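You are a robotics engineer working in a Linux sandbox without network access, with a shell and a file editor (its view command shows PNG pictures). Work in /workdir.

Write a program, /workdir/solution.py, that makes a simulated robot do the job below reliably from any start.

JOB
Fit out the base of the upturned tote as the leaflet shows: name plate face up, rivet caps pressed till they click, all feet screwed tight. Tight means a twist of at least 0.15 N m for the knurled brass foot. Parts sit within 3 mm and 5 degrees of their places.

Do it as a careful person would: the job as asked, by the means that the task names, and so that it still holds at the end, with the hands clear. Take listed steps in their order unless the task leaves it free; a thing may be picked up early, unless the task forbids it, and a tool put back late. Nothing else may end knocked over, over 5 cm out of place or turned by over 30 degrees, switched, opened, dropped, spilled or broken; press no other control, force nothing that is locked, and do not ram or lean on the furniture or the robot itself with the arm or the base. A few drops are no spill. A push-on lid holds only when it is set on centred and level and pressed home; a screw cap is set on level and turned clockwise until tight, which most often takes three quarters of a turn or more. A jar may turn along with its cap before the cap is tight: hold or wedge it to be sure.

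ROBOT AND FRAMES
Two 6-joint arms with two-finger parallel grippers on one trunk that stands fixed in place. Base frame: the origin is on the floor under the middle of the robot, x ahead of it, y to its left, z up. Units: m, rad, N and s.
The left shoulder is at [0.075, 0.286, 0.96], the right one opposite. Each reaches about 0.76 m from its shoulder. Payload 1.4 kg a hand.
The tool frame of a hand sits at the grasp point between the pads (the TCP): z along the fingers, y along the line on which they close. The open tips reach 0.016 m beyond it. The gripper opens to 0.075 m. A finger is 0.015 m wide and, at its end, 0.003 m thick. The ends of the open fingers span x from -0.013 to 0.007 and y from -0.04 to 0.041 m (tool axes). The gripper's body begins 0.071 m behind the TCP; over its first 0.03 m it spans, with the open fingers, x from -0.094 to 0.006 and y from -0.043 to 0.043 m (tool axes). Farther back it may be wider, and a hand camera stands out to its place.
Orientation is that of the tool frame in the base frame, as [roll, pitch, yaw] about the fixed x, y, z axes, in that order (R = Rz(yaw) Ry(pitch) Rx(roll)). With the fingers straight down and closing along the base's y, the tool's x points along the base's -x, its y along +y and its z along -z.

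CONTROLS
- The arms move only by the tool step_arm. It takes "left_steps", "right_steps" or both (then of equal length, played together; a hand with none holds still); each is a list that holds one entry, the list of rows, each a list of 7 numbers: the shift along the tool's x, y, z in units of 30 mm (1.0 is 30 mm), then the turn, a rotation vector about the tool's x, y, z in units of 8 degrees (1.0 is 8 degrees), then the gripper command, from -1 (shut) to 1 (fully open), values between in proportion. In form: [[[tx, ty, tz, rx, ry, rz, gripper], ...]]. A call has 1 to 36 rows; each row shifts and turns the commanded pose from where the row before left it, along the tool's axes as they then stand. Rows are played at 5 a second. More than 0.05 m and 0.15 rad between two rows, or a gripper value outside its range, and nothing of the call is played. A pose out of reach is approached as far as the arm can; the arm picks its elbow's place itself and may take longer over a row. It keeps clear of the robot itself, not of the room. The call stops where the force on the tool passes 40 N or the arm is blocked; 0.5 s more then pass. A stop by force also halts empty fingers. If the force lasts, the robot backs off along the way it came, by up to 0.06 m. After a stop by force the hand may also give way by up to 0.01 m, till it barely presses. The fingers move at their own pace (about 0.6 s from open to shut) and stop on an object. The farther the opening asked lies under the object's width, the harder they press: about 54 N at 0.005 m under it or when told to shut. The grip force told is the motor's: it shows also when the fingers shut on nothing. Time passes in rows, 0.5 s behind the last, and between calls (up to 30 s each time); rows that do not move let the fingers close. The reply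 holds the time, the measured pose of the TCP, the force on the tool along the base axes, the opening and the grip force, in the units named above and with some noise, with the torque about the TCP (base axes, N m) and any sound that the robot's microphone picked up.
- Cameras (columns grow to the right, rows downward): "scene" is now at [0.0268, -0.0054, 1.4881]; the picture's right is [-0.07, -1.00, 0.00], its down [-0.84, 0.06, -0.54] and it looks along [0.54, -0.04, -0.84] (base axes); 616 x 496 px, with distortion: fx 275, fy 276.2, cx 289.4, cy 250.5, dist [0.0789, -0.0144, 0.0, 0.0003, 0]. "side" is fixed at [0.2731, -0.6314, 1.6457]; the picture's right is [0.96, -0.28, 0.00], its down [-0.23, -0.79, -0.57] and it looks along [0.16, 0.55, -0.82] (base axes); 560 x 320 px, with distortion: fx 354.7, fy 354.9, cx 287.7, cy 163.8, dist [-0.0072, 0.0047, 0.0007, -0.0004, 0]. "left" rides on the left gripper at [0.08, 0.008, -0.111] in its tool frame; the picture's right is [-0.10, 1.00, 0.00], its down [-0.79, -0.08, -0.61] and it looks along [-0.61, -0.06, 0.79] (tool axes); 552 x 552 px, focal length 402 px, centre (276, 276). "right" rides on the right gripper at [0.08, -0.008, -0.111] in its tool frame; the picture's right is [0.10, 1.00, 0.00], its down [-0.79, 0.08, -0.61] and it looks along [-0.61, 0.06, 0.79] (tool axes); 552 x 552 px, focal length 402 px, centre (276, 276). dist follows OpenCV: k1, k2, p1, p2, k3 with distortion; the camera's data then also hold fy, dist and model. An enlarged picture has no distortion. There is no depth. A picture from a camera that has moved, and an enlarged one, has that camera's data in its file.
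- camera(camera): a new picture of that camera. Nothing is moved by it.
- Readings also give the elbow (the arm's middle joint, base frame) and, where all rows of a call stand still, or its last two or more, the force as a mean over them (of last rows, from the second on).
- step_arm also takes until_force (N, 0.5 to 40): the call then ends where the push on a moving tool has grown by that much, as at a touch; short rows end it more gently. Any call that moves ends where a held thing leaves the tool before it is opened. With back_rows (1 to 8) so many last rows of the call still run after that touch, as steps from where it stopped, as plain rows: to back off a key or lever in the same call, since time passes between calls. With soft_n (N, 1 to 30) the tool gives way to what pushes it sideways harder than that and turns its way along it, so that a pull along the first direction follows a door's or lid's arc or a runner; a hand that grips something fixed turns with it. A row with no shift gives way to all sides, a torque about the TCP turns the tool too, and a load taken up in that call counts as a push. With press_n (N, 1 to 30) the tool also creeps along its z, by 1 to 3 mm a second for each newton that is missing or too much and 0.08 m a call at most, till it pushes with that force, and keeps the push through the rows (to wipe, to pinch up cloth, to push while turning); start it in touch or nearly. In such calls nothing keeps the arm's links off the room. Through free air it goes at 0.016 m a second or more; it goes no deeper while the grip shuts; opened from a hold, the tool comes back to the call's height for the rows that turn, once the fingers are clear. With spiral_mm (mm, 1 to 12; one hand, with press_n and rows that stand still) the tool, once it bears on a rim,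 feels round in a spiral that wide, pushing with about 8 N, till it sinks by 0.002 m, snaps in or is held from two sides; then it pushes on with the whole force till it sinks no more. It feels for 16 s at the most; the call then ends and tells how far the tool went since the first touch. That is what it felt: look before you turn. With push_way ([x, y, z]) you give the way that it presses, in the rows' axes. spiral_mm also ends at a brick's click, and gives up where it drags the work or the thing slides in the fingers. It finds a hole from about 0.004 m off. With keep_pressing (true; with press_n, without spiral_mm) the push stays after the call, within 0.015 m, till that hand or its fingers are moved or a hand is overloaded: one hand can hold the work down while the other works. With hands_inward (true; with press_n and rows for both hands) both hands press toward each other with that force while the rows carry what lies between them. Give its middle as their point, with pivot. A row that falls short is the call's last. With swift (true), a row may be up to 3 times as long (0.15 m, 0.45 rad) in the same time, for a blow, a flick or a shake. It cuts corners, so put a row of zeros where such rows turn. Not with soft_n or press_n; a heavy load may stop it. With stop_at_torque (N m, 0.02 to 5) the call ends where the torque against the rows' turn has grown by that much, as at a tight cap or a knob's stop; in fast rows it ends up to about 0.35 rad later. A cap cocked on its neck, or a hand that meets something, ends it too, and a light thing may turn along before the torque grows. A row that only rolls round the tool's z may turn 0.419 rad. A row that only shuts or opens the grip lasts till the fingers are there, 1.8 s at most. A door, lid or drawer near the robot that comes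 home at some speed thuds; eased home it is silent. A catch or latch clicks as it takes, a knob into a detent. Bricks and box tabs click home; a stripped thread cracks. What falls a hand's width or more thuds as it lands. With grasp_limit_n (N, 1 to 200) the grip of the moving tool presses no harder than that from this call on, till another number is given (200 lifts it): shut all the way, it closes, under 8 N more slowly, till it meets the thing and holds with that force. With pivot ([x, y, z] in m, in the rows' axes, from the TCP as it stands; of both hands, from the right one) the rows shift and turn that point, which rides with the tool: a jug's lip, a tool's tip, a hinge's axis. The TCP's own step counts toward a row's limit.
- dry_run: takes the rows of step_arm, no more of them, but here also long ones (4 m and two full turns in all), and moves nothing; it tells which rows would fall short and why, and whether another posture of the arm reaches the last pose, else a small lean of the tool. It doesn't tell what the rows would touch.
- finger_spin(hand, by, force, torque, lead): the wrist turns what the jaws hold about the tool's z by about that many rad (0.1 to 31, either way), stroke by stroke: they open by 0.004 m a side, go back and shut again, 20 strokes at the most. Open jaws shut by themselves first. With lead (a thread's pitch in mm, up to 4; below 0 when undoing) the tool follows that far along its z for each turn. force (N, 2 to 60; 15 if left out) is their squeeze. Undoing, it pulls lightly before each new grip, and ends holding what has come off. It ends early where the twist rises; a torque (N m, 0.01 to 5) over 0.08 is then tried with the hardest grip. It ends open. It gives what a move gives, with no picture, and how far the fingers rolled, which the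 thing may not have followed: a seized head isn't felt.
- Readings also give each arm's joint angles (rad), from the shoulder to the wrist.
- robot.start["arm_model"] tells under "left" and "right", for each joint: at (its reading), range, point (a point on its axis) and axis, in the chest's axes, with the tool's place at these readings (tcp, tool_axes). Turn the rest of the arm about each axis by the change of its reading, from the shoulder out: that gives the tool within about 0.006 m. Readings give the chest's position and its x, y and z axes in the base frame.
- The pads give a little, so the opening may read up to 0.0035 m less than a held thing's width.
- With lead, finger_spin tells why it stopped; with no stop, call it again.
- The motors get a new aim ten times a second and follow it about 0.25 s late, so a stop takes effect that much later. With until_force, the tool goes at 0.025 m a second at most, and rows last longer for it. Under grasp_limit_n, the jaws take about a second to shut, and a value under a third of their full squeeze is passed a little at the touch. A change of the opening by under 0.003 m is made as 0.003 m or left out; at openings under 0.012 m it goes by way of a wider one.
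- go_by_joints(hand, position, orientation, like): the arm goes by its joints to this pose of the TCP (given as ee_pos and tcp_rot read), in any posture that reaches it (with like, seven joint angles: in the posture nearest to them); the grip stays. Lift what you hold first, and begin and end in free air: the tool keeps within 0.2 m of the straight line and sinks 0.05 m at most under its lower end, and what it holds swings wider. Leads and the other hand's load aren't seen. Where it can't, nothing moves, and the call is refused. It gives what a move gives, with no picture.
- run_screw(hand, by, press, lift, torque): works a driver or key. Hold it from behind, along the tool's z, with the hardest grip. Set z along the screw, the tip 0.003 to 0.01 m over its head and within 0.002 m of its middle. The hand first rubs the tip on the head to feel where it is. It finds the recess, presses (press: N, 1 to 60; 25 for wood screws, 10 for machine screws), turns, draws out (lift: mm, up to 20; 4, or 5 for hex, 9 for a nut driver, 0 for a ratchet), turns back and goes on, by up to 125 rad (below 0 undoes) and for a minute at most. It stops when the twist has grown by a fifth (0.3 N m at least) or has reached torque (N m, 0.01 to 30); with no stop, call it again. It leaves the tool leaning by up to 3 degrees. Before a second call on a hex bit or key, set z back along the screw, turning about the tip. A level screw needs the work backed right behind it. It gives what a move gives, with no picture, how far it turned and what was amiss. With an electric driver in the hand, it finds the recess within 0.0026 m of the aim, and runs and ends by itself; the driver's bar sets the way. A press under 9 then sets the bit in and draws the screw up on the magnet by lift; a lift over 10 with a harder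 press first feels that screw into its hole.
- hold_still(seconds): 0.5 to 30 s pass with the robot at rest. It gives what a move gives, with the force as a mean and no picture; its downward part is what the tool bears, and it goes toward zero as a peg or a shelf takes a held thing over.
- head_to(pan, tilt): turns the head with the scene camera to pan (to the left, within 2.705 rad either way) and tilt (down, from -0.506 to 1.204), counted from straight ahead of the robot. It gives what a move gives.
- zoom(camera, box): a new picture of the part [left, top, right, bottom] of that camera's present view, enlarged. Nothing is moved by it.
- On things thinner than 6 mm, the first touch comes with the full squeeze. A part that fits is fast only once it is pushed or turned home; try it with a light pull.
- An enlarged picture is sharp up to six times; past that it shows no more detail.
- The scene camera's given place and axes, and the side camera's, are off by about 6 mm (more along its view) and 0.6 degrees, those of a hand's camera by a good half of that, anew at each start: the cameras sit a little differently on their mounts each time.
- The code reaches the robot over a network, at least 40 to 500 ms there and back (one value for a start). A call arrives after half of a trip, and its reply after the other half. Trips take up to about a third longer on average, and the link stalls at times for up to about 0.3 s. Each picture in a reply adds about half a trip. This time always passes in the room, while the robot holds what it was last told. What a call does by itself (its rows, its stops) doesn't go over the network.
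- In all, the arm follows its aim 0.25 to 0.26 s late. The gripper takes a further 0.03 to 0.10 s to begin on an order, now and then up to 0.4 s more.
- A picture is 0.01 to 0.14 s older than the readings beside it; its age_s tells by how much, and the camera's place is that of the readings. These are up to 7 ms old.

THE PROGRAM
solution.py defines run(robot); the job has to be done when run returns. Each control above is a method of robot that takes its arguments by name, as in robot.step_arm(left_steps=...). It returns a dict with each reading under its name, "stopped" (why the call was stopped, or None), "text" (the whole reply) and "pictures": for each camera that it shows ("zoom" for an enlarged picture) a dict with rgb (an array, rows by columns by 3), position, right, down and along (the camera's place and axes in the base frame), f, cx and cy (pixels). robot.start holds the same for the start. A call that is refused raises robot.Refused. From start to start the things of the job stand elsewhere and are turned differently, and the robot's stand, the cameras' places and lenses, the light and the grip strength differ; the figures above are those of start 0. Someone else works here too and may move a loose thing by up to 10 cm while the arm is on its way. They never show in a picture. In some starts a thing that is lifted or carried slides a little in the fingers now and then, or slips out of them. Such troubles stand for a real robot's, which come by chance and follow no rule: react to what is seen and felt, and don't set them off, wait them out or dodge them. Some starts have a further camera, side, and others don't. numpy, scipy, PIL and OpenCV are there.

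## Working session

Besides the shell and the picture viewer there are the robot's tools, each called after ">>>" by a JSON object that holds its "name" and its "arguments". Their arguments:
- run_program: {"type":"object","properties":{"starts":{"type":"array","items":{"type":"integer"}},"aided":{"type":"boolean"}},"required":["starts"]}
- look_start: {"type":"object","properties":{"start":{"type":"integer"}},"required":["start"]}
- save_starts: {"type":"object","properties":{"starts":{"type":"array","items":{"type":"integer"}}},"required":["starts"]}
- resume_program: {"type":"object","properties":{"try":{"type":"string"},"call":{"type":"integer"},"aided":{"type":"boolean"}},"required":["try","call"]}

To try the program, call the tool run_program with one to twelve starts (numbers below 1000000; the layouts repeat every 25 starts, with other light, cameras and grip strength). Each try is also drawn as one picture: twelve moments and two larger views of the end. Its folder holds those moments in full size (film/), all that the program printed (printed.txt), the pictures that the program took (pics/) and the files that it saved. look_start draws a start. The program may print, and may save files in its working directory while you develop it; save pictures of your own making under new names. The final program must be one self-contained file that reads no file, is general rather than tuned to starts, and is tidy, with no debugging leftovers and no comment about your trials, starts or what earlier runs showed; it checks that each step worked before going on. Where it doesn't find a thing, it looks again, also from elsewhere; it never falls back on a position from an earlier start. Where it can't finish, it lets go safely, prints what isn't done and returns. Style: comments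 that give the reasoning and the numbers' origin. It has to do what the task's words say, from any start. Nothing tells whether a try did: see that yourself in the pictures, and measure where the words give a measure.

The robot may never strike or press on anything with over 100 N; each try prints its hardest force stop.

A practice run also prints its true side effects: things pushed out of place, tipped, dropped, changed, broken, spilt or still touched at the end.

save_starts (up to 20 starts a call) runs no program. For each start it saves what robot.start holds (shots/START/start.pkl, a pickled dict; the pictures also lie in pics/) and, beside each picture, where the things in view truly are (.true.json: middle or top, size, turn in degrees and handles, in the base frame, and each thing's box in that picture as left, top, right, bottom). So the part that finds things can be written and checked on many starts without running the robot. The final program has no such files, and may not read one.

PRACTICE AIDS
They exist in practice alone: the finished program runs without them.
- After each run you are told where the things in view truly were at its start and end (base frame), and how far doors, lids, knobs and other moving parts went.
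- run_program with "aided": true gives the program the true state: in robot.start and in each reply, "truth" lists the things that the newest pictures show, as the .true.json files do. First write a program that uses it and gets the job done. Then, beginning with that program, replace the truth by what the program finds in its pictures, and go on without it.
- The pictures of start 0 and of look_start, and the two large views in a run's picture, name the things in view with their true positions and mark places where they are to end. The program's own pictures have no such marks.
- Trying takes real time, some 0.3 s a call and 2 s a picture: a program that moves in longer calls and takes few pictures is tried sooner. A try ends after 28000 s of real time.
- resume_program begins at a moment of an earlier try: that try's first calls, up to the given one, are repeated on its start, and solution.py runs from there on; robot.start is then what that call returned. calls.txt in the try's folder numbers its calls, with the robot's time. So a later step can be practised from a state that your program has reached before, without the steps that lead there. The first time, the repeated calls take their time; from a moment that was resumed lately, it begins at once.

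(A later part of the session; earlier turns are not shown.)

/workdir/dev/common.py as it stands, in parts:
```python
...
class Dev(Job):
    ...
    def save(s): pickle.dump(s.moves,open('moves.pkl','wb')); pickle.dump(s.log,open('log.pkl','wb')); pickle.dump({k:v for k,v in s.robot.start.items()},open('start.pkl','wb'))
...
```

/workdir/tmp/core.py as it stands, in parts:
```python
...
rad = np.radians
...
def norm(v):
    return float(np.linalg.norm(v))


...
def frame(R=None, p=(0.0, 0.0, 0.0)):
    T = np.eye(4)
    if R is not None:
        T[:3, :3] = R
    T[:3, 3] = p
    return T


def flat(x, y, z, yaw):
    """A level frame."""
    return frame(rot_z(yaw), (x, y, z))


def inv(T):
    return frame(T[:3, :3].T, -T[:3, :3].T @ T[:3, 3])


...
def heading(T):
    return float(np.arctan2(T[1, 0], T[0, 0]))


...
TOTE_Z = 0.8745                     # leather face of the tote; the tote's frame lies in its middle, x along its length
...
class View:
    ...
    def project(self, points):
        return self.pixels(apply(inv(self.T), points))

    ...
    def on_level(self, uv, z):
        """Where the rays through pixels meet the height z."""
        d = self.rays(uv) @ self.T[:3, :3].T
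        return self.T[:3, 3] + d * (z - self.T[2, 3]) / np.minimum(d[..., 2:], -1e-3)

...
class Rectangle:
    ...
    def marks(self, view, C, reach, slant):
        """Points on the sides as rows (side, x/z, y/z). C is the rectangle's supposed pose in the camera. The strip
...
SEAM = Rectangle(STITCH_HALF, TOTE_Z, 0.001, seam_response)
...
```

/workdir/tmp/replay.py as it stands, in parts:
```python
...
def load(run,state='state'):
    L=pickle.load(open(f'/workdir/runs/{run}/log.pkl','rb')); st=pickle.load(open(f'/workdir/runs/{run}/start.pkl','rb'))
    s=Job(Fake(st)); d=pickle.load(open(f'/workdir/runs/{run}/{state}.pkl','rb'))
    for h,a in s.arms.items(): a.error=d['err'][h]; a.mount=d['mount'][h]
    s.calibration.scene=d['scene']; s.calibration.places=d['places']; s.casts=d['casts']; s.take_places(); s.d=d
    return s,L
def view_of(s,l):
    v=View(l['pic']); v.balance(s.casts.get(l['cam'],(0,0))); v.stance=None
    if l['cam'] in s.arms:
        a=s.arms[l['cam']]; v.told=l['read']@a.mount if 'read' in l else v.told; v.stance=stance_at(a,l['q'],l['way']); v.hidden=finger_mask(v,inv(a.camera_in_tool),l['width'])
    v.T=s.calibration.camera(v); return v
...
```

```bash
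cd /workdir && cat src/i_hands.py src/g_parts.py
```

```text
# ---------------------------------------------------------------------------------------------------------------
# Moving and looking with one arm at a time
# ---------------------------------------------------------------------------------------------------------------
# Drawn back beside the trunk, out of the other arm's way and out of the scene camera's view of the bench.
PARKED = vec(-0.6, -0.25, 1.93, 1.46, 1.57, -0.6)
FINGERTIPS = [vec(0, 0, TIP_Z)]
STILL = np.eye(4)


class Hands(Rig):
    def __init__(self, robot):
        super().__init__(robot)
        self.bench = Bench()
        self.working = self.arms["left"]
        self.aim = None                 # the arm and tool pose last reached for
        self.held = None                # the part in the working hand, with its pose in the tool's frame when gripped
        self.H = None                   # its pose there when last seen
        self.taken_from = None          # and where it lay before
        self.last_eye = None            # the arm and camera pose from which the tote was last seen

    def obstacles(self, arm, without=None, tote=True):
        other = next(a for a in self.arms.values() if a is not arm)
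        balls = arm_hull(other, PARKED, JAW_OPEN)[:-4]
        low, high = (balls[:, :3] - balls[:, 3:]).min(0), (balls[:, :3] + balls[:, 3:]).max(0)
        return self.bench.boxes(without, tote) + [box(frame(p=(low + high) / 2), (high - low) / 2, low[2], high[2])]

    @staticmethod
    def angles(arm, P, seed):
        q = arm.solve(P, seed, margin=-0.12)
        if q is None:
            raise Trouble("a pose is out of reach")
        return q

    def go(self, arm, path):
        """Takes the tool through true poses, the first of which is where it is."""
        self.ease_off(arm)
        angles = [arm.q]
        for P in path:
            angles.append(self.angles(arm, P, angles[-1]))
        stopped = self.follow(arm, angles[1:])
        if stopped:
            raise Trouble(f"a move was stopped: {stopped}")

    def rise(self, arm, height=HOVER, step=0.01):
        self.go(arm, line(arm.tool, shifted(arm.tool, height * UP), step))

    def travel(self, arm, q):
        for other in self.arms.values():
            if other is not arm and q is not PARKED:
                self.park(other)
        self.working = arm
        load = [balls_round(self.held.kind, self.H)] if self.held else []
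        path = plan_route(arm, q, self.obstacles(arm), arm.width, load)
        if path is None:
            raise Trouble("there is no free way")
        stopped = self.follow(arm, path)
        if stopped:
            raise Trouble(f"the way was cut short: {stopped}")

    def park(self, arm):
        if np.abs(arm.q - PARKED).max() > 0.2:
            self.travel(arm, PARKED)

    def reach_for(self, arm, P):
        self.aim = arm, P
        q = arm.solve(P, margin=0.02)
        if q is None:
            raise Trouble("a pose is out of reach")
        self.travel(arm, q)
        self.settle(arm, P, 0.003, 0.004)

    def settle(self, arm, P, level=0.001, height=0.0015, points=FINGERTIPS):
        """Adds what is missing to the command until the points (tool's frame) lie as they do at P, within tolerances for
        sideways and for height. Moves scatter, so the later rounds do not chase all that is missing. A hand that has
        fallen 12 mm behind, more than friction explains, is held up by something; adding more would push that away."""
        behind = np.zeros(3)
        for share in (1.0, 1.0, 0.7, 0.6, 0.6):
            now = arm.tool
            miss, turn = apply(P, points) - apply(now, points), rotvec(P[:3, :3] @ now[:3, :3].T)
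            if np.linalg.norm(miss[:, :2], axis=1).max() < level and abs(miss[:, 2].mean()) < height and norm(turn) < 0.02:
                return
            if behind @ unit(miss.mean(0)) > 0.012:
                self.go(arm, line(now, shifted(now, -behind), 0.01))
                raise Trouble("the hand is held up")
            goal = frame(rot(share * turn) @ now[:3, :3], now[:3, 3] + share * (P - now)[:3, 3])
            self.go(arm, line(now, goal, 0.01))
            behind += (goal - arm.tool)[:3, 3]

    def jaws(self, arm, width, **options):
        self.play(arm, [STILL] * 3, [width] * 2, **options)

    def bear(self, arm, steps, point=(0, 0, 0), pull=(0, 0, 0), **options):
        """Plays steps (tool pose, downward force at a point of the tool). The soft joints would turn a plain push
        downward into a slide sideways, so each joint is told just what it will give under that force."""
        path = [arm.q if arm.command is None else arm.command]
        for P, force in steps:
            q = self.angles(arm, P, arm.q)
            path.append(q + arm.give(q, apply(P, point), pull - force * UP))
        arm.command = path[-1]
        return self.follow(arm, path, 0.015, 0.1, **options)

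    def ease_off(self, arm):
        if arm.command is not None:
            self.bear(arm, [(arm.tool, 0.0)])
            arm.command = None

    def look(self, camera, box=None):
        view = super().look(camera, box)
        view.board = self.bench.board
        return view

    def look_at(self, arm, kind, T, margin):
        """A picture from the hand, enlarged round a part if that is small and wholly in view."""
        camera = arm.tool @ arm.camera_in_tool
        X = apply(inv(camera) @ T, (0, 0, kind.height / 2))
        focal, size = arm.lens
        uv, half = X[:2] / X[2] * focal + size / 2, max(size / 12, (kind.half[0] + margin) * focal / X[2])
        if not kind.round or np.abs(uv - size / 2).max() > size / 2 or half > size / 3:
            return self.look(arm.hand)
        uv = np.clip(uv, half, size - half)
        return self.look(arm.hand, [*(uv - half), *(uv + half)])

    @staticmethod
    def gripping(arm, kind):
        return -0.0045 < arm.width - 2 * kind.half[1] < 0.004

    def see_held(self, arm, view=None):
        """Measures how the part lies in the hand. Each picture is weighed against how it was gripped, not against the
        pictures before, which all err alike. If it is not there, it has slid or swung round the pads."""
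        part, kind = self.held, self.held.kind
        if not self.gripping(arm, kind):
            raise Trouble(f"the {kind.name} is not in the hand")
        view = view if view and not kind.round else self.look_at(arm, kind, arm.tool @ self.H, 0.010)
        tool = view.T @ inv(arm.camera_in_tool)
        T, covariance, share = fit_outline(kind, view, tool @ part.T, part.covariance, 0.002)
        if share < 0.8:
            loose = Thing(kind, part.T, 0.003, 0.003, 0.05, 0.05)
            pads = frame(p=(0, 0, TIP_Z - 0.002))
            fits = [fit_outline(kind, view, tool @ pads @ frame(rot([0, swing, 0])) @ inv(pads) @ self.H, loose.covariance, 0.006)
                    for swing in (0, 0.1, -0.1, 0.2, -0.2, 0.35, -0.35)]
            best = max(fits, key=lambda fit: fit[2])
            if best[2] > share + 0.1:
                T, covariance, share = best
                part.T, part.covariance = inv(tool) @ T, covariance
                part.loosen(0.0005, 0.0005, 0.02, 0.02)
        if share < 0.5:
            raise Trouble(f"the {kind.name} cannot be made out in the hand")
        self.H = inv(tool) @ T
        self.note("held", round(share, 2), self.H[:3, 3], round(np.degrees(lean_in_hand(self.H)), 1))

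    def fit_tote(self, view, tote, reach):
        """Takes in a picture of the tote: its seam, then each pin or fitted part. Returns how many of these it found."""
        seam = SEAM.fit(view, inv(view.T) @ tote.T)
        change = seam and unnudge(inv(tote.T) @ view.T @ seam[0])
        sides = seam[2] if seam and norm(change[:3]) < 0.016 else 0      # any farther, it is the second seam
        if sides:
            into_camera = adjoint(seam[0])
            information = into_camera.T @ seam[1] @ into_camera
            tote.covariance = np.linalg.inv(np.linalg.inv(tote.covariance) + information)
            tote.T = tote.T @ nudge(tote.covariance @ information @ change)
        marks = sorted(self.bench.landmarks(), key=lambda mark: norm((tote.T @ mark[1])[:3, 3] - view.T[:3, 3]))
        return sides + sum(tote.refine(view, 0.002 if sides > 1 else reach, 0.75, mark) for mark in marks)

    def see_tote(self, arm):
        """Measures the tote as the arm finds it from where it stands now. What was seen from close by before still counts;
        what is left of the arm's error grows with the way since. Stretched far out, the arm may be 7 mm off in height,
        which in its flat view looks like 2 cm of distance; so a first look tries three heights."""
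        view, tote = self.look(arm.hand), self.bench.tote
        way = 1.0 if not self.last_eye or self.last_eye[0] is not arm else norm(view.T[:3, 3] - self.last_eye[1][:3, 3])
        self.last_eye, bare = (arm, view.T), view.hidden.copy()
        if self.held:
            corners = view.project(apply(arm.tool @ self.H, self.held.kind.corners))
            cv2.fillConvexPoly(view.hidden, cv2.convexHull(corners.round().astype(np.int32)), 1)
        if way > 0.05:
            guesses = [Thing(None, flat(*tote.T[:2, 3], TOTE_Z + up, heading(tote.T)), 0.002, 0.0012, 0.004, 0.012)
                       for up in (0.0, 0.005, -0.005)]
            found = [self.fit_tote(view, guess, 0.004) for guess in guesses]
            self.note("first", arm.hand, np.array(found) / 1000, np.array([(guess.T - tote.T)[:3, 3] for guess in guesses]))
            best = int(np.argmax(found + vec(1.5, 0, 0)))       # one find more may be chance
            if not found[best]:
                raise Trouble("the tote is not where it was")
            self.bench.tote = guesses[best]
        else:
            tote.loosen(0.0004 + 0.015 * way, 0.0003 + 0.01 * way, 0.002, 0.002)
            self.fit_tote(view, tote, 0.002)
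        view.hidden = bare
        return view


# ---------------------------------------------------------------------------------------------------------------
# The parts, and fitting their outlines to pictures
# ---------------------------------------------------------------------------------------------------------------
def ring(radius, z, x=0.0, y=0.0, n=32):
    angles = np.arange(n) * 2 * np.pi / n
    return np.c_[x + radius * np.cos(angles), y + radius * np.sin(angles), np.full(n, z)]


class Kind:
    """A kind of part. Its frame lies in the middle of its underside, with x along its length."""

    def __init__(self, name, corners, rims, colour, spread, holes=(), face=None):
        self.name = name
        self.corners = np.vstack(corners)       # their convex hull is the part's shape
        self.shown = np.vstack(face or corners)     # and this is what stands out of it in a picture
        self.half, self.height = self.corners[:, :2].max(0), self.corners[:, 2].max()
        self.band = self.corners[self.corners[:, 1] > self.half[1] - 1e-6, 2].max()    # height of its straight side
        self.rims = rims                        # circles (radius, z, x) that show while their face is toward the camera
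        self.colour, self.spread = vec(*colour), vec(*spread)   # of (blue, yellow)
        self.holes = [vec(x, 0, 0) for x in holes]
        self.round = not holes

    def likeness(self, blue, yellow):
        d = (np.stack([blue, yellow], -1) - self.colour) / self.spread
        return 1 / (1 + (d ** 2).sum(-1) ** 2)


def slab(length, width, corner, *heights):
    return [ring(corner, z, sx * (length / 2 - corner), sy * (width / 2 - corner), 16)
            for sx in (-1, 1) for sy in (-1, 1) for z in heights]


def turned(*profile):
    return [ring(radius, z, n=48) for radius, z in profile]


FOOT = Kind("foot", turned((0.011, 0), (0.011, 0.0097), (0.0092, 0.013), (0.0054, 0.0157)), [(0.0037, 0, 0), (0.0105, 0, 0)],
            (-1.0, 0.19), (0.75, 0.14))
CAP = Kind("cap", turned((0.0065, 0), (0.007, 0.0006), (0.007, 0.0077), (0.005, 0.010)),
           [(0.005, 0.010, 0), (0.0033, 0, 0), (0.0065, 0, 0)], (0.0, 0.0), (0.2, 0.07))
STUD = Kind("stud", turned((0.003, 0), (0.003, 0.0112), (0.002, 0.0128)), [(0.002, 0.0128, 0)], (0, 0), (1, 1))
POST = Kind("post", turned((0.0025, 0), (0.0025, 0.0074), (0.0016, 0.0091)), [(0.0016, 0.0091, 0)], (0, 0), (1, 1))
# The plate's polished sides mirror what it lies over, so only its face can be told from that.
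PLATE = Kind("plate", slab(0.082, 0.024, 0.005, 0, 0.003), [(0.0033, 0.003, x) for x in (0.031, -0.031)],
             (-0.9, 0.17), (0.55, 0.11), (0.031, -0.031), slab(0.082, 0.024, 0.005, 0.0025))
RUNNER = Kind("runner", slab(0.204, 0.026, 0.008, 0, 0.005), [(0.0037, z, x) for x in (0.086, -0.086) for z in (0, 0.005)],
              (-0.42, -0.11), (0.3, 0.07), (0.086, -0.086))


def finger_mask(view, M, width):
    """The pixels that the fingers and their rail hide. M: the tool in the camera."""
    mask = np.zeros(view.light.shape, np.uint8)
    balls = hand_hull(round(width, 3))
    solid = balls[(balls[:, 3] == 0) & (balls[:, 2] > -0.06), :3]
    for block in (solid[(solid[:, 1] > 0) & (solid[:, 2] > -0.05)], solid[(solid[:, 1] < 0) & (solid[:, 2] > -0.05)],
                  solid[solid[:, 2] < -0.05]):
        cv2.fillConvexPoly(mask, cv2.convexHull(view.pixels(apply(M, block)).round().astype(np.int32)), 1)
    return cv2.dilate(mask, np.ones((int(view.f / 130) * 2 + 1,) * 2))


def outline(kind, view, C):
    """Points (part's frame) on the part's outline and round its holes, and the way out of the part in the picture."""
    loops = [kind.shown[cv2.convexHull(view.pixels(apply(C, kind.shown)).astype(np.float32), returnPoints=False)[:, 0]]]
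    eye = inv(C)[:3, 3]
    loops += [ring(radius, z, x, n=48) for radius, z, x in kind.rims if unit(eye - (x, 0, z))[2] * (1 if z else -1) > 0.1]
    points, normals, rims = [], [], []
    for i, loop in enumerate(loops):
        loop = np.vstack([loop, loop[:1]])
        uv = view.pixels(apply(C, loop))
        steps = np.diff(uv, axis=0)
        length = np.r_[0, np.cumsum(np.linalg.norm(steps, axis=1) + 1e-9)]
        at = (np.arange(n := (24 if i else 48) if kind.round else (12 if i else 120)) + 0.5) / n * length[-1]
        k = np.searchsorted(length, at) - 1
        t = ((at - length[k]) / np.diff(length)[k])[:, None]
        depth = apply(C, loop)[:, 2:]
        t = t * depth[k] / (t * depth[k] + (1 - t) * depth[k + 1])      # even in the picture, not on the part
        across = steps[k, ::-1] * (1, -1) / np.diff(length)[k, None]
        outward = np.sign(((uv[k] - uv.mean(0)) * across).sum(1, keepdims=True)) * (-1 if i else 1)
        points.append(loop[k] * (1 - t) + loop[k + 1] * t)
        normals.append(across * outward)
        rims.append(np.full(n, i > 0))
    return np.vstack(points), np.vstack(normals), np.concatenate(rims)


def edge_profiles(kind, view, uv, normals, rims, offsets):
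    """How much each place along each normal looks like the part's edge; NaN where it is hidden."""
    grid = uv[:, None] + offsets[None, :, None] * normals[:, None]
    blur = max(1.0, view.f / 800)
    at = {d: [view.sample(image, grid + d * blur * normals[:, None]) for image in (view.blue, view.yellow, view.light)]
          for d in (-2, -0.7, 0.7, 2)}
    change = np.sqrt(sum((w * (a - b)) ** 2 for w, a, b in zip((1, 3, 1 if kind.round else 0.4), at[-0.7], at[0.7])))
    if not kind.round:                  # the round parts mirror their surroundings, so any sharp edge may be theirs
        leaving = kind.likeness(*at[-2][:2]) - kind.likeness(*at[2][:2])
        change *= np.clip(np.where(rims[:, None], np.maximum(leaving, 2 * (at[-2][2] - at[2][2])), leaving), 0, 1)
    return change + view.sample(np.where(view.hidden, np.nan, 0).astype(np.float32), grid)


def fit_outline(kind, view, T, covariance, reach):
    """Fits a part near the pose T, searching reach (m) to each side of its outline. Returns the pose, its covariance
    and the share of the visible outline that was found where it should be.

    A seventh unknown lets all edges lie up to 0.04 mm too far out or in, so that size is not trusted blindly for depth.
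    """
    C0 = inv(view.T) @ T
    root = np.diag(np.full(7, 0.00004))
    root[:6, :6] = np.linalg.cholesky(covariance + 1e-14 * np.eye(6))
    u = np.zeros(7)
    for stage, window in enumerate((reach, 0.0015, 0.0008, 0.0005)):
        C = C0 @ nudge(root @ u)
        points, normals, rims = outline(kind, view, C)
        uv, scale = view.pixels(apply(C, points)), view.f / max(C[2, 3], 0.05)
        window = max(window * scale, 2.0)
        offsets = np.linspace(-1.5, 1.5, 61) * window
        profiles = edge_profiles(kind, view, uv, normals, rims, offsets)
        shown = np.isfinite(profiles[:, 27:34]).all(1) & ~view.behind_board(apply(C, points))
        profiles, expected = np.nan_to_num(profiles), np.zeros(len(uv))
        if stage == 0:                  # first the shift in the picture that suits the whole outline best
            shifts = np.array(list(itertools.product(np.linspace(-window, window, 31), repeat=2)))
            index = np.round(shifts @ normals.T / window * 20 + 30).astype(int)
            soft = np.sqrt(cv2.GaussianBlur(profiles, (7, 1), 0))
            expected = normals @ shifts[soft[np.arange(len(uv)), index].sum(1).argmax()]
            window = max(0.4 * window, 2.0)
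        weighted = profiles * np.exp(-0.5 * ((offsets - expected[:, None]) / window) ** 2)
        near_peak = np.abs(offsets - offsets[weighted.argmax(1), None])
        crest = np.where(near_peak < max(1.5, view.f / 600, 1.1 * (offsets[1] - offsets[0])), profiles, 0) ** 2
        found = (weighted.max(1) > 0.02) & shown
        if found.sum() < 10:
            return T, covariance, 0.0
        edges = uv + normals * (crest @ offsets / (crest.sum(1) + 1e-12))[:, None]

        def misses(u):
            return ((view.pixels(apply(C0 @ nudge(root @ u), points)) - edges) * normals).sum(1) + root[6] @ u * scale

        J = np.array([misses(u + 0.01 * d) - misses(u) for d in np.eye(7)]).T / 0.01
        for _ in range(6):              # Gauss-Newton with Cauchy weights; four neighbouring points count as one
            miss = misses(u)
            noise = max(0.0001 * scale, 0.3, np.median(np.abs(miss[found])))
            weights = found / (noise ** 2 + miss ** 2) / 4
            information = J.T @ (J * weights[:, None]) + np.eye(7)
            u = u - np.linalg.solve(information, J.T @ (weights * miss) + u)
    tolerance = max(0.0004 * scale, 0.7) * (1 if kind.round else 1.8)       # a slab's chamfer shows light or dark
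    share = (found & (np.abs(misses(u)) < tolerance)).sum() / max(shown.sum(), len(uv) / 3)
    return T @ nudge(root @ u), (root @ np.linalg.inv(information) @ root.T)[:6, :6], float(share)


def evidence(kind, view, T):
    """How well a picture bears out the pose T: +1 for an outline that is sharp all round and -1 for none, and half as much
    for each rim inside it. The rims tell apart postures that have the same outline. Shadows and sheen are not sharp."""
    C = inv(view.T) @ T
    points, normals, rims = outline(kind, view, C)
    uv, step = view.pixels(apply(C, points)), max(0.7, 0.0003 * view.f / max(C[2, 3], 0.05))
    profiles = edge_profiles(kind, view, uv, normals, rims, step * np.arange(-4, 4.1, 0.5))
    sharp = profiles[:, 6:11].max(1) - 1.3 * np.maximum(profiles[:, :4].mean(1), profiles[:, -4:].mean(1))
    inside = ((uv[~rims] - uv[:, None]) * normals[~rims]).sum(2).min(1) > 3 * step
    bore = rims & (np.linalg.norm(points[:, :2], axis=1) < 0.004)       # it has two edges, so any strong one counts
    votes = np.clip(np.where(bore, profiles.max(1) / 0.16, sharp / np.where(rims, 0.04, 0.03)), 0, 2) - 1
    free = ~view.behind_board(apply(C, points))
    return float(np.nansum(votes[free & (inside | ~rims)]) / max((free & ~rims).sum(), 0.7 * (~rims).sum()))


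def present(kind, view, T):
    """Whether a part whose outline fits at T is really there. A round outline also fits the shadow round a bare pin; but
    then the evidence is below zero and at most a third of the inside has the part's colour, against two thirds or more."""
    if not kind.round:
        return True
    uv = view.project(apply(T, ring(0.72 * kind.half[0], kind.band)))[None]
    shown = view.sample(view.hidden.astype(np.float32), uv) == 0
    colour = kind.likeness(view.sample(view.blue, uv), view.sample(view.yellow, uv))[shown]
    return shown.any() and evidence(kind, view, T) + 2 * colour.mean() > 0.6


class Thing:
    """A part, or the tote: its pose T, and the covariance of a small motion in its own axes."""

    def __init__(self, kind, T, *doubt):
        self.kind, self.T, self.covariance = kind, T, np.zeros((6, 6))
        self.loosen(*doubt)

    def loosen(self, shift=0.0, height=0.0, tilt=0.0, spin=0.0):
        """Adds doubt: level shift, height, tilt, and spin about the vertical."""
        R = np.kron(np.eye(2), self.T[:3, :3])
        self.covariance = self.covariance + R.T @ np.diag(vec(shift, shift, height, tilt, tilt, spin) ** 2 + 1e-12) @ R

    def refine(self, view, reach, least=0.6, feature=None):
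        """Takes in a picture of the thing, or of a feature (kind, pose) on it, if enough of the outline fits."""
        kind, at = feature or (self.kind, np.eye(4))
        into, back = adjoint(inv(at)), adjoint(at)
        T, covariance, share = fit_outline(kind, view, self.T @ at, into @ self.covariance @ into.T, reach)
        if share >= least:
            self.T, self.covariance = T @ inv(at), back @ covariance @ back.T
        return share >= least

    @property
    def tilt(self):
        return float(np.arccos(np.clip(self.T[2, 2], -1, 1)))

    @property
    def middle(self):
        return apply(self.T, (0, 0, self.kind.band / 2))
```

```bash
cd /workdir && ls runs | tail -15 && cat > tmp/ft6.py <<'E'
import sys; sys.path.insert(0,'tmp')
from replay import *
from multiprocessing import Pool
def do(run):
    cv2.setNumThreads(1); out=[]
    s,L=load(run,'found'); off=s.d['off']; r=np.random.default_rng(1); seen=set()
    for i,l in enumerate(L[:-1]):
        if l['cam']!='scene' or l['box'] is None or l['box'][2]-l['box'][0]>160: continue
        bag=[t for t in l['truth'] if 'bag' in t['name']][0]; key=(tuple(bag['centre']),sum(t['centre'][2]>0.87 for t in l['truth']))
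        if key in seen: continue
        seen.add(key); view=view_of(s,l); T0=off@flat(*bag['centre'][:2],TOTE_Z,rad(bag['yaw']))
        for sd in (0.005,0.015,0.03,0.03):
            T=T0@flat(*(r.normal(size=2)*sd),0,r.normal()*0.03)
            for start in [(x, y, 0) for y in (0, 0.008, -0.008) for x in (0, 0.014, -0.014)]:
                fit=SEAM.fit(view, inv(view.T) @ T @ frame(p=start), 0.012)
                if fit and fit[2]>=3:
                    F=view.T@fit[0]; P=flat(*view.on_level(view.project(F[:3, 3]), TOTE_Z), heading(F))
                    out.append((norm((P-T0)[:3,3])*1000,fit[2],np.degrees(norm(F[2,:2])),(F[2,3]-TOTE_Z)*1000,key[1],len(SEAM.marks(view,fit[0],0.002,0.002/0.114*0.8))))
    return out
A=np.array(sum(Pool(2).map(do,sys.argv[1:]),[])); np.save('tmp/ft6.npy',A)
np.set_printoptions(precision=1,suppress=True,linewidth=200)
for name,m in (('good',A[:,0]<4),('bad',A[:,0]>=4)):
  for k in (3,4):
    B=A[m&(A[:,1]==k)]
    if len(B): print(name,k,len(B)); print(np.percentile(np.abs(B),[0,5,25,50,75,95,100],axis=0).T)
E
time python3 tmp/ft6.py 039_start4 039_start10 042_start9 044_start0 045_start2 045_start3 044_start3 036_start6 036_start7
```

```text
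037_start6
037_start7
038_start6
038_start7
039_start10
039_start4
040_start10
041_start10
042_start0
042_start9
043_start0
044_start0
044_start3
045_start2
045_start3
good 3 112
[[  0.1   0.2   0.7   1.1   1.2   1.4   1.4]
 [  3.    3.    3.    3.    3.    3.    3. ]
 [  0.    0.    0.1   0.1   0.1   0.1   0.9]
 [  0.    0.    0.2   0.2   0.3   0.3   2.6]
 [  2.    5.    6.    7.    8.    8.    8. ]
 [ 70.   70.   71.   71.   71.   71.  104. ]]
good 4 416
[[  0.1   0.2   0.4   0.7   1.    1.7   1.9]
 [  4.    4.    4.    4.    4.    4.    4. ]
 [  0.    0.    0.    0.1   0.1   0.3   0.7]
 [  0.    0.    0.1   0.3   0.4   1.1   2.7]
 [  0.    0.    0.    0.    1.    6.    8. ]
 [ 96.  104.  104.  104.  104.  104.  104. ]]
bad 3 26
[[ 8.8 12.  22.4 23.5 23.8 43.6 43.7]
 [ 3.   3.   3.   3.   3.   3.   3. ]
 [ 0.   0.   0.1  0.2  0.3  0.5  0.6]
 [ 0.   0.1  0.3  0.4  0.5  0.9  1.9]
 [ 0.   0.   2.   7.   8.   8.   8. ]
 [25.  25.5 30.  30.  30.  63.5 75. ]]
bad 4 3
[[ 4.7  4.7  4.7  4.7  4.7  4.7  4.7]
 [ 4.   4.   4.   4.   4.   4.   4. ]
 [ 2.8  2.8  2.8  2.8  2.8  2.8  2.8]
 [19.7 19.7 19.7 19.8 19.8 19.8 19.8]
 [ 2.   2.   2.   2.   2.   2.   2. ]
 [92.  92.  92.  92.  92.  92.  92. ]]
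real	0m42.454s
user	1m11.491s
sys	0m2.808s
```

```bash
cd /workdir && python3 -c "
import numpy as np
np.set_printoptions(precision=1,suppress=True,linewidth=200)
A=np.load('tmp/ft6.npy'); print(np.unique(A[A[:,0]>4].round(0),axis=0)); print(np.unique(A[(A[:,0]<4)&(A[:,1]==3)][:,[4,5]],axis=0,return_counts=True))"; cat tmp/replay.py; ls runs/045_start3 | head -30
```

```text
[[ 5.  4.  3. 20.  2. 92.]
 [ 9.  3.  0.  1.  2. 74.]
 [ 9.  3.  0.  2.  2. 75.]
 [21.  3.  0. -0.  8. 29.]
 [22.  3.  0. -0.  0. 30.]
 [22.  3.  0. -0.  0. 32.]
 [22.  3.  0.  0.  7. 32.]
 [22.  3.  1.  1.  7. 32.]
 [23.  3.  0. -0.  0. 30.]
 [23.  3.  0.  0.  2. 30.]
 [23.  3.  1.  1.  2. 30.]
 [24.  3.  0. -1.  2. 30.]
 [24.  3.  0. -0.  0. 30.]
 [24.  3.  0. -0.  8. 30.]
 [43.  3.  0. -1.  8. 25.]
 [44.  3.  0. -1.  8. 25.]
 [44.  3.  0.  0.  8. 27.]
 [44.  3.  0.  1.  8. 27.]]
(array([[  2., 104.],
       [  5.,  71.],
       [  6.,  71.],
       [  7.,  70.],
       [  7.,  71.],
       [  7.,  98.],
       [  8.,  71.]]), array([ 1, 21,  8, 15, 20,  1, 46]))
import sys,pickle,time; sys.path.insert(0,'/workdir/tmp')
import core
from core import *
np.set_printoptions(precision=3,suppress=True,linewidth=200)
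class Fake:
    def __init__(s,start): s.start=start
def load(run,state='state'):
    L=pickle.load(open(f'/workdir/runs/{run}/log.pkl','rb')); st=pickle.load(open(f'/workdir/runs/{run}/start.pkl','rb'))
    s=Job(Fake(st)); d=pickle.load(open(f'/workdir/runs/{run}/{state}.pkl','rb'))
    for h,a in s.arms.items(): a.error=d['err'][h]; a.mount=d['mount'][h]
    s.calibration.scene=d['scene']; s.calibration.places=d['places']; s.casts=d['casts']; s.take_places(); s.d=d
    return s,L
def view_of(s,l):
    v=View(l['pic']); v.balance(s.casts.get(l['cam'],(0,0))); v.stance=None
    if l['cam'] in s.arms:
        a=s.arms[l['cam']]; v.told=l['read']@a.mount if 'read' in l else v.told; v.stance=stance_at(a,l['q'],l['way']); v.hidden=finger_mask(v,inv(a.camera_in_tool),l['width'])
    v.T=s.calibration.camera(v); return v
def restore(s):
    d=s.d; b=s.bench; K={k.name:k for k in (FOOT,CAP,PLATE,RUNNER)}
    def thing(n,T,cov): t=Thing(K.get(n),T); t.covariance=cov; return t
    b.board=d['board']; b.tote=thing(None,*d['tote']); b.loose=[thing(*p) for p in d['loose']]; b.fitted=[(K[n],T) for n,T in d['fitted']]
    s.held=d['held'] and thing(*d['held']); s.H=d['H']; return b
0380_set_plate.jpg
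0381_done_plate.jpg
0422_set_cap.jpg
0436_done_cap.jpg
0481_set_cap.jpg
0497_done_cap.jpg
0744_set_runner.jpg
0745_done_runner.jpg
0777_set_runner.jpg
0778_done_runner.jpg
0818_set_foot.jpg
1011_done_foot.jpg
1044_set_foot.jpg
1154_done_foot.jpg
1203_set_foot.jpg
1322_done_foot.jpg
calls.txt
cap0.pkl
cap1.pkl
film
film.png
foot0.pkl
foot1.pkl
foot2.pkl
found.pkl
log.pkl
moves.pkl
pics
plate0.pkl
printed.txt
```

```bash
cd /workdir && grep -n "\.fit(" src/*.py && cat src/e_rig.py src/f_move.py
```

```text
src/d_arm.py:178:            fit = reach and self.TARGETS[i].fit(view, aim_at_mat(view, C) @ C if reach > 0.02 else C, reach)
src/i_hands.py:155:        seam = SEAM.fit(view, inv(view.T) @ tote.T)
src/i_survey.py:43:        fits = [SEAM.fit(view, inv(view.T) @ T @ frame(p=start), 0.012) for start in starts]
src/k_job.py:253:                    if not self.fit(kind, seat):


# ---------------------------------------------------------------------------------------------------------------
# The robot's controls
# ---------------------------------------------------------------------------------------------------------------
class Rig:
    """Thin layer over the robot: keeps the arms' readings, turns poses into rows, and gives calibrated views."""

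    def __init__(self, robot):
        self.robot = robot
        pictures = {hand: robot.start["pictures"].get(hand) or robot.camera(camera=hand)["pictures"][hand] for hand in HANDS}
        self.arms = {hand: Arm(robot.start, hand, View(pictures[hand])) for hand in HANDS}
        self.calibration = Calibration(self.arms)
        self.casts = {}                 # each camera's colour cast, once it has seen the mat
        self.reply = robot.start
        self.snapped = False            # set by the sound of a cap going home

    def call(self, control, **arguments):
        self.reply = getattr(self.robot, control)(**arguments)
        sounds = "".join(self.reply["text"].lower().split("heard")[1:])
        self.snapped = self.snapped or "snap" in sounds or "click" in sounds
        for arm in self.arms.values():
            if arm.hand + "_ee_pos" in self.reply:
                arm.note(self.reply)
        return self.reply

    def play(self, arm, path, jaws=None, **options):
        """Steps the commanded pose as the path steps from its first pose. Returns why it stopped, or None."""
        rows = []
        for i in range(1, len(path)):
            step = unnudge(inv(path[i - 1]) @ path[i])
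            arm.jaw = arm.jaw if jaws is None else jaws[i - 1]
            rows.append([*map(float, step[:3] / 0.03), *map(float, step[3:] / rad(8)), 2 * float(arm.jaw) / JAW_OPEN - 1])
        for i in range(0, len(rows), 36):
            stopped = self.call("step_arm", **{arm.hand + "_steps": [rows[i:i + 36]]}, **options)["stopped"]
            if stopped:                 # this sets the command back to where the arm is
                arm.command, arm.lead = None, np.zeros(6)
                return stopped
        return None

    def follow(self, arm, path, step=0.048, turn=0.145, **options):
        """Plays a path of joint angles. Each joint's command leads by its friction, the way that it has last turned."""
        poses = []
        for before, q in zip(path[:1] + path, path):
            arm.lead = np.clip(arm.lead + 8 * (q - before), -arm.FRICTION, arm.FRICTION)
            P = arm.chain(q + arm.lead)[0]
            poses += line(poses[-1], P, step, turn)[1:] if poses else [P]
        return self.play(arm, poses, **options)

    def look(self, camera, box=None):
        if box is None:
            view = View(self.robot.camera(camera=camera)["pictures"][camera])
        else:
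            view = View(self.robot.zoom(camera=camera, box=[int(b) for b in box])["pictures"]["zoom"])
        view.balance(self.casts.get(camera, (0, 0)))
        view.stance = None
        if camera in self.arms:
            arm = self.arms[camera]
            view.told = arm.read @ arm.mount    # the place given with the picture strays from the readings by some mm
            view.stance = stance_at(arm, arm.q, arm.way)
            view.hidden = finger_mask(view, inv(arm.camera_in_tool), arm.width)
        view.T = self.calibration.camera(view)
        return view


def line(A, B, step=0.03, turn=0.12):
    """Poses from A to B, both included, with the TCP on a straight line."""
    shift, spin = B[:3, 3] - A[:3, 3], rotvec(A[:3, :3].T @ B[:3, :3])
    n = max(1, int(np.ceil(max(norm(shift) / step, norm(spin) / turn) - 1e-9)))
    return [frame(A[:3, :3] @ rot(spin * i / n), A[:3, 3] + shift * i / n) for i in range(n + 1)]


# ---------------------------------------------------------------------------------------------------------------
# Free room, and moves through it
# ---------------------------------------------------------------------------------------------------------------
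class Trouble(Exception):
    """A step did not come out as it should."""


def attitude(yaw, lean=0.0, tilt=0.0):
    """A hand that points down with its camera behind it as seen along yaw. Lean turns it about the closing line, so
    that the fingers point ahead and the camera sinks; tilt lifts one finger against the other."""
    return rot_z(yaw) @ rot([tilt, 0, 0]) @ rot([0, -lean, 0]) @ DOWN


@functools.lru_cache(maxsize=None)
def hand_hull(width):
    """Balls (x, y, z, radius) on the outside of the hand, in the tool's frame."""
    balls = []
    for side in (-1, 1):
        for z in np.arange(TIP_Z, -0.05, -0.007):
            back = np.interp(z, (-0.047, -0.030, TIP_Z), (-0.085, -0.045, -0.006))
            thick = np.interp(z, (-0.040, TIP_Z), (0.035, 0.003))
            across = np.linspace(0, thick, 2 + int(thick / 0.015))
            balls += [(x, side * (width / 2 + y), z, 0) for x in (back, 0.007) for y in across]
            balls += [(x, side * (width / 2 + y), z, 0) for x in np.arange(-0.001, back, -0.014) for y in (0, thick)]
        rail = max(0.050, width / 2 + 0.035)
        balls += [(x, side * y, z, 0) for x, z in ((-0.094, -0.055), (-0.094, -0.085), (0.006, -0.055), (0.006, -0.085))
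                  for y in np.linspace(0.006, rail, 5)]
        balls += [(x, side * rail, z, 0) for x in np.linspace(-0.077, -0.011, 5) for z in (-0.055, -0.085)]
    balls += [(-0.044, 0, z, 0.034) for z in (-0.10, -0.13)]
    balls += [(0.083, 0, -0.113, 0.023), (0.05, 0, -0.113, 0.010), (0.02, 0, -0.113, 0.010)]     # camera and its rod
    return np.array(balls)


def arm_hull(arm, q, width, load=(), caution=0.0):
    """Balls round the hand, what it carries (balls in the tool's frame), the wrist and the forearm.

    The fingertips are placed by sight, so errors grow with the distance from them: the balls grow by caution times that.
    """
    tool, joints, _ = arm.chain(arm.true_angles(q))
    hand = np.vstack([hand_hull(round(width, 3)), *load])
    links = [joints[4], joints[5]] + [joints[3] + (joints[2] - joints[3]) * t for t in np.linspace(0, 1, 5)]
    from_tips = np.r_[np.minimum(TIP_Z - hand[:, 2], 0.12), [0.12] * len(links)]
    radii = np.r_[hand[:, 3], [0.048] * len(links)] + caution * from_tips
    return np.c_[np.vstack([apply(tool, hand[:, :3]), links]), radii]


def box(T, half, low, high):
    """An upright box round the level frame T, from the height low to high, as (frame's inverse, half sizes)."""
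    return inv(flat(T[0, 3], T[1, 3], (low + high) / 2, heading(T))), vec(half[0], half[1], (high - low) / 2)


def gap(balls, boxes):
    """The least distance between balls and boxes; below zero where they overlap."""
    frames, halves = np.array([b[0] for b in boxes]), np.array([b[1] for b in boxes])
    beyond = np.abs(balls[:, :3] @ frames[:, :3, :3].transpose(0, 2, 1) + frames[:, None, :3, 3]) - halves[:, None]
    distance = np.sqrt((np.maximum(beyond, 0) ** 2).sum(2)) + np.minimum(beyond.max(2), 0)
    return float((distance - balls[:, 3]).min())


# The robot's own deck, and side walls that keep the arms over the bench.
FENCE = [box(flat(-0.06, 0, 0, 0), (0.20, 0.45), 0.5, 0.91),
         box(flat(0.4, 0.76, 0, 0), (1.0, 0.2), 0.5, 1.6), box(flat(0.4, -0.92, 0, 0), (1.0, 0.2), 0.5, 1.6)]


def raised(arm, q, height):
    """Joint angles with the TCP straight over its place at q, the hand leaning outward as far as reach demands."""
    T = arm.true_pose(q)
    if T[2, 3] >= height:
        return q
    outward = np.cross(unit((T[:3, 3] - arm.base) * (1, 1, 0)), UP)
    for lean in rad(np.arange(0, 50, 6)):
        found = arm.solve(frame(rot(outward * lean) @ T[:3, :3], (T[0, 3], T[1, 3], height)), q)
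        if found is not None:
            return found
    return None


def joint_path(stations):
    """Even joint steps through the stations, small enough for one row each."""
    path = [stations[0]]
    for a, b in zip(stations, stations[1:]):
        d = np.abs(b - a)
        n = int(np.ceil(max((d @ (0.6, 0.6, 0.45, 0.25, 0.2, 0.05)) / 0.045, (d[[0, 4, 5]].sum() + abs(sum((b - a)[1:4]))) / 0.13)))
        path += [a + (b - a) * i / n for i in range(1, n + 1)]
    return path


def plan_route(arm, goal, boxes, width, load=()):
    """The lowest joint path to the goal that keeps 25 mm clear (near its ends: as clear as they are). Failing that, the
    one that comes closest to it, if it keeps 10 mm; or None."""
    ends = [(arm.true_pose(q)[:3, 3], gap(arm_hull(arm, q, width, load), boxes)) for q in (arm.q, goal)]
    best = (np.inf, None)
    for height in (0.0, 0.80, 0.84, 0.92, 0.95, 0.98, 1.01, 1.05):
        over = [raised(arm, q, height) for q in (arm.q, goal)]
        if over[0] is None or over[1] is None:
            continue
        halfway = [raised(arm, q, (end[2] + height) / 2) for q, (end, _) in zip((arm.q, goal), ends)]
        path, lack = joint_path([q for q in (arm.q, halfway[0], *over, halfway[1], goal) if q is not None]), 0.0
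        for q in path[1:-1]:
            tcp, room = arm.true_pose(q)[:3, 3], gap(arm_hull(arm, q, width, load), boxes)
            wanted = min([0.025] + [there - 0.003 + 0.1 * norm(tcp - end) for end, there in ends])
            lack = max(lack, wanted - room if room > min(0.010, wanted - 0.002) else np.inf)
            if lack >= best[0]:
                break
        best = min(best, (lack, path), key=lambda route: route[0])
        if lack == 0:
            break
    return best[1]
```

```bash
cd /workdir && cat src/d_arm.py
```

```text
# ---------------------------------------------------------------------------------------------------------------
# Arms: kinematics, and calibration against the bench
# ---------------------------------------------------------------------------------------------------------------
JOINTS = [0, 1, 3, 4, 5, 6]         # the third of the seven readings is a dummy


def adjoint(T):
    """Carries a small motion (shift, turn) from the frame of T into the frame that T is given in."""
    R, p = T[:3, :3], T[:3, 3]
    return np.block([[R, np.cross(p, R.T).T], [np.zeros((3, 3)), R]])


class Arm:
    """One arm. "Read" poses and angles are those of the motors; "true" ones have the calibrated error added.

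    The error has 16 terms: six joint offsets, the sag per N m of the three pitch joints, the play of the first joint,
    and six for how the camera sits on the hand.
    """
    PRIOR = np.r_[np.zeros(6), rad([0.03, 0.2, 0.3, -0.12]), np.zeros(6)]
    SPREAD = np.r_[rad([1.0, 1.0, 2.5, 2.5, 2.5, 3.0]), rad([0.08, 0.3, 0.4, 0.04]), 0.004, 0.004, 0.008, rad([0.3] * 3)]
    STIFFNESS = vec(80, 80, 75, 11, 10, 10)     # N m/rad, from the force readings against the lag of each joint
    FRICTION = vec(1.3, 7.3, 4.9, 3.2, 0.6, 2.5) / 1000     # rad by which each joint trails its command, from small steps

    def __init__(self, start, hand, view):
        model = start["arm_model"][hand]
        chest = frame(np.array(start["chest axes"], float).T, start["chest position"])
        self.hand = hand
        self.at = np.array(model["at"])[JOINTS]
        self.limits = np.array(model["range"])[JOINTS].T
        self.limits[0, 2] = 0.45        # the elbow is straight at 0.24, and near there it moves wildly for small steps
        self.points = apply(chest, np.array(model["point"])[JOINTS])
        self.axes = np.array([unit(chest[:3, :3] @ a) for a in np.array(model["axis"])[JOINTS]])
        self.tool_at = chest @ frame(Rotation.from_matrix(np.array(model["tool_axes"]).T).as_matrix(), model["tcp"])
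        self.base = self.points[0]
        self.error = self.PRIOR.copy()
        self.way = 0.0                  # the way the first joint last turned, which takes up its play
        self.q = None
        self.command = None             # joint angles asked of it while it bears on something
        self.lead = np.zeros(6)         # what is added to the command to make up for the friction
        self.setbacks = []              # tool poses at which something went wrong
        self.note(start)
        self.jaw = min(self.width, JAW_OPEN) if start[hand + "_grasp_force"] < 5 else 0.0
        self.mount = inv(self.read) @ view.told
        self.lens = view.f, len(view.rgb)

    def note(self, reply):
        q = np.array(reply[self.hand + "_joint angles"])[JOINTS]
        if self.q is not None:
            self.way = float(np.clip(self.way + (q[0] - self.q[0]) / abs(self.PRIOR[9]), -1, 1))
        self.q = q
        self.read = frame(Rotation.from_euler("xyz", reply[self.hand + "_tcp_rot"]).as_matrix(), reply[self.hand + "_ee_pos"])
        self.width = reply[self.hand + "_width"]
        self.squeeze = reply[self.hand + "_grasp_force"]
        self.force = np.array(reply.get(self.hand + "_mean force", reply[self.hand + "_wrist_force"]), float)
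        self.torque = np.array(reply[self.hand + "_torque"], float)

    def chain(self, q):
        """The tool's pose, and a point and the axis of each joint."""
        R, p = np.eye(3), np.zeros(3)
        points, axes = np.empty((6, 3)), np.empty((6, 3))
        for i in range(6):
            points[i], axes[i] = R @ self.points[i] + p, R @ self.axes[i]
            R = R @ rot(self.axes[i] * (q[i] - self.at[i]))
            p = points[i] - R @ self.points[i]
        return frame(R, p) @ self.tool_at, points, axes

    def error_map(self, q, way):
        """The matrix that turns the first ten error terms into errors of the joint angles."""
        tool, points, axes = self.chain(q)
        masses = [(1.2, (points[1] + points[2]) / 2), (1.0, (points[2] + points[3]) / 2),
                  (1.5, apply(tool, (-0.044, 0, -0.14)))]      # rough; the sag terms take up the scale
        B = np.eye(6, 10)
        for j in (1, 2, 3):
            moment = sum(m * (c - points[j]) for m, c in masses[j - 1:]) * 9.81
            B[j, 5 + j] = moment[0] * axes[j, 1] - moment[1] * axes[j, 0]
        B[0, 9] = way
        return B

    def true_angles(self, q, way=0.0):
        return q + self.error_map(q, way) @ self.error[:10]

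    def true_pose(self, q, way=0.0):
        return self.chain(self.true_angles(q, way))[0]

    @property
    def correction(self):
        """Takes read poses near the present one to true poses."""
        return self.true_pose(self.q, self.way) @ inv(self.chain(self.q)[0])

    @property
    def tool(self):
        return self.correction @ self.read

    @property
    def camera_in_tool(self):
        return self.mount @ nudge(self.error[10:])

    def give(self, q, point, force, torque=(0, 0, 0)):
        """How far the command must lie beyond the joint angles q for the hand to exert a force at a point."""
        _, points, axes = self.chain(self.true_angles(q))
        return (np.cross(axes, point - points) @ force + axes @ torque) / self.STIFFNESS

    def solve(self, T, seed=None, margin=0.04):
        """Read joint angles that put the tool truly at T, or None if they lie within margin of a joint's end."""
        if seed is None:
            azimuth = np.arctan2(*(T[:3, 3] - 0.2 * T[:3, 2] - self.base)[1::-1])
            seed = vec(azimuth * self.axes[0, 2], 0.6, 1.4, 1.0, np.pi / 2, 0.0)
            tool, _, axes = self.chain(seed)
            own_x = tool[:3, :3].T @ T[:3, 0]
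            seed[5] = np.clip(np.arctan2(own_x[1], own_x[0]) * (axes[5] @ tool[:3, 2]), -2, 2)
        q = np.array(seed, float)
        low, high = self.limits[0] + margin, self.limits[1] - margin
        last = np.inf
        for i in range(30):
            if i < 8:
                offset = self.true_angles(q) - q
            tool, points, axes = self.chain(q + offset)
            miss = np.r_[T[:3, 3] - tool[:3, 3], 0.3 * cv2.Rodrigues(T[:3, :3] @ tool[:3, :3].T)[0].ravel()]
            if norm(miss) < 3e-5:
                return q
            if i > 4 and norm(miss) > 0.93 * last:
                return None
            last = norm(miss)
            J = np.vstack([np.cross(axes, tool[:3, 3] - points).T, 0.3 * axes.T])
            step = np.linalg.solve(J.T @ J + 1e-6 * np.eye(6), J.T @ miss)
            q = np.clip(q + step * min(1.0, 0.5 / np.abs(step).max()), low, high)
        return None


def stance_at(arm, q, way=0.0):
    """What the error of a hand's camera depends on."""
    return arm, arm.error_map(q, way), q


class Calibration:
    """Fits both arms' errors, the scene camera's error and the places of the mat and the tote to all views of them and
    of the fingertips. Both are level rectangles of known size, so a view of either gives the camera's pose against it.

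    The unknowns, in order: 16 for each arm, 6 for the scene camera, and x, y and yaw for the mat and for the tote.
    """
    TARGETS = (MAT, SEAM)
    SPREAD = np.r_[Arm.SPREAD, Arm.SPREAD, 0.005, 0.005, 0.012, rad([0.5] * 3), [0.05, 0.05, 0.2] * 2]
    COLUMNS = {"left": slice(0, 16), "right": slice(16, 32)}

    def __init__(self, arms):
        self.arms = arms
        self.scene = np.zeros(6)
        self.places = np.zeros((2, 3))
        self.covariance = np.diag(self.SPREAD ** 2)
        self.views = []
        self.tips = []

    def place(self, i):
        x, y, yaw = self.places[i]
        return flat(x, y, self.TARGETS[i].z, yaw)

    def camera(self, view):
        """The true pose of a picture's camera."""
        if view.stance is None:
            return view.told @ nudge(self.scene)
        arm, B, q = view.stance
        return arm.chain(q + B @ arm.error[:10])[0] @ inv(arm.chain(q)[0]) @ view.told @ nudge(arm.error[10:])

    @staticmethod
    def sensitivity(stance, camera):
        """How a hand's camera moves, in its own axes, with each of the arm's error terms."""
        arm, B, q = stance
        _, points, axes = arm.chain(q + B @ arm.error[:10])
        return np.c_[adjoint(inv(camera)) @ np.vstack([np.cross(points, axes).T, axes.T]) @ B, np.eye(6)]

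    def measure(self, view, *reaches):
        """Finds the mat and the seam in a picture, each within its reach of where it should be (0: not at all)."""
        view.T, view.fits = self.camera(view), []
        for i, reach in enumerate(reaches):
            C = inv(view.T) @ self.place(i)
            fit = reach and self.TARGETS[i].fit(view, aim_at_mat(view, C) @ C if reach > 0.02 else C, reach)
            if fit:
                view.fits.append((i, *fit))
        if view not in self.views:
            self.views.append(view)

    def update(self):
        """Three Gauss-Newton rounds. A view that fits badly counts for little."""
        prior = np.r_[Arm.PRIOR, Arm.PRIOR, np.zeros(6), self.places.ravel()]
        z = np.r_[self.arms["left"].error, self.arms["right"].error, self.scene, self.places.ravel()]
        for slack in (400, 100, 25):
            rows, misses = [], []
            for view in self.views:
                view.T = self.camera(view)
                for i, C, information, _ in view.fits:
                    x, y, _ = self.places[i]
                    J = np.zeros((6, len(z)))
                    J[:, 38 + 3 * i:41 + 3 * i] = adjoint(inv(view.T)) @ np.array(
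                        [[1, 0, 0, 0, 0, 0], [0, 1, 0, 0, 0, 0], [y, -x, 0, 0, 0, 1]], float).T
                    if view.stance is None:
                        J[:, 32:38] = -np.eye(6)
                    else:
                        J[:, self.COLUMNS[view.stance[0].hand]] = -self.sensitivity(view.stance, view.T)
                    weight = np.linalg.cholesky(information).T
                    rows.append(weight @ J)
                    misses.append(weight @ unnudge(inv(view.T) @ self.place(i) @ inv(C)))
            for arm, width, rays in self.tips:
                for side, ray in zip((-1, 1), rays):
                    X = apply(inv(arm.camera_in_tool), TIP_CORNER * (1, side, 1) + (0, side * width / 2, 0))
                    across = np.c_[np.eye(2), -ray[:2]] / 0.00015
                    J = np.zeros((2, len(z)))
                    J[:, self.COLUMNS[arm.hand]][:, 10:] = across @ np.c_[-np.eye(3), np.cross(X, np.eye(3)).T]
                    rows.append(J)
                    misses.append(across @ X)
            self.misfits = [norm(miss) for miss in misses]
            trust = [1 / np.sqrt(1 + misfit ** 2 / slack) for misfit in self.misfits]
            J = np.vstack([np.diag(1 / self.SPREAD)] + [t * row for t, row in zip(trust, rows)])
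            miss = np.concatenate([(z - prior) / self.SPREAD] + [t * miss for t, miss in zip(trust, misses)])
            self.covariance = np.linalg.inv(J.T @ J)
            z = z - self.covariance @ J.T @ miss
            for hand, columns in self.COLUMNS.items():
                self.arms[hand].error = z[columns]
            self.scene, self.places = z[32:38], z[38:].reshape(2, 3)
```

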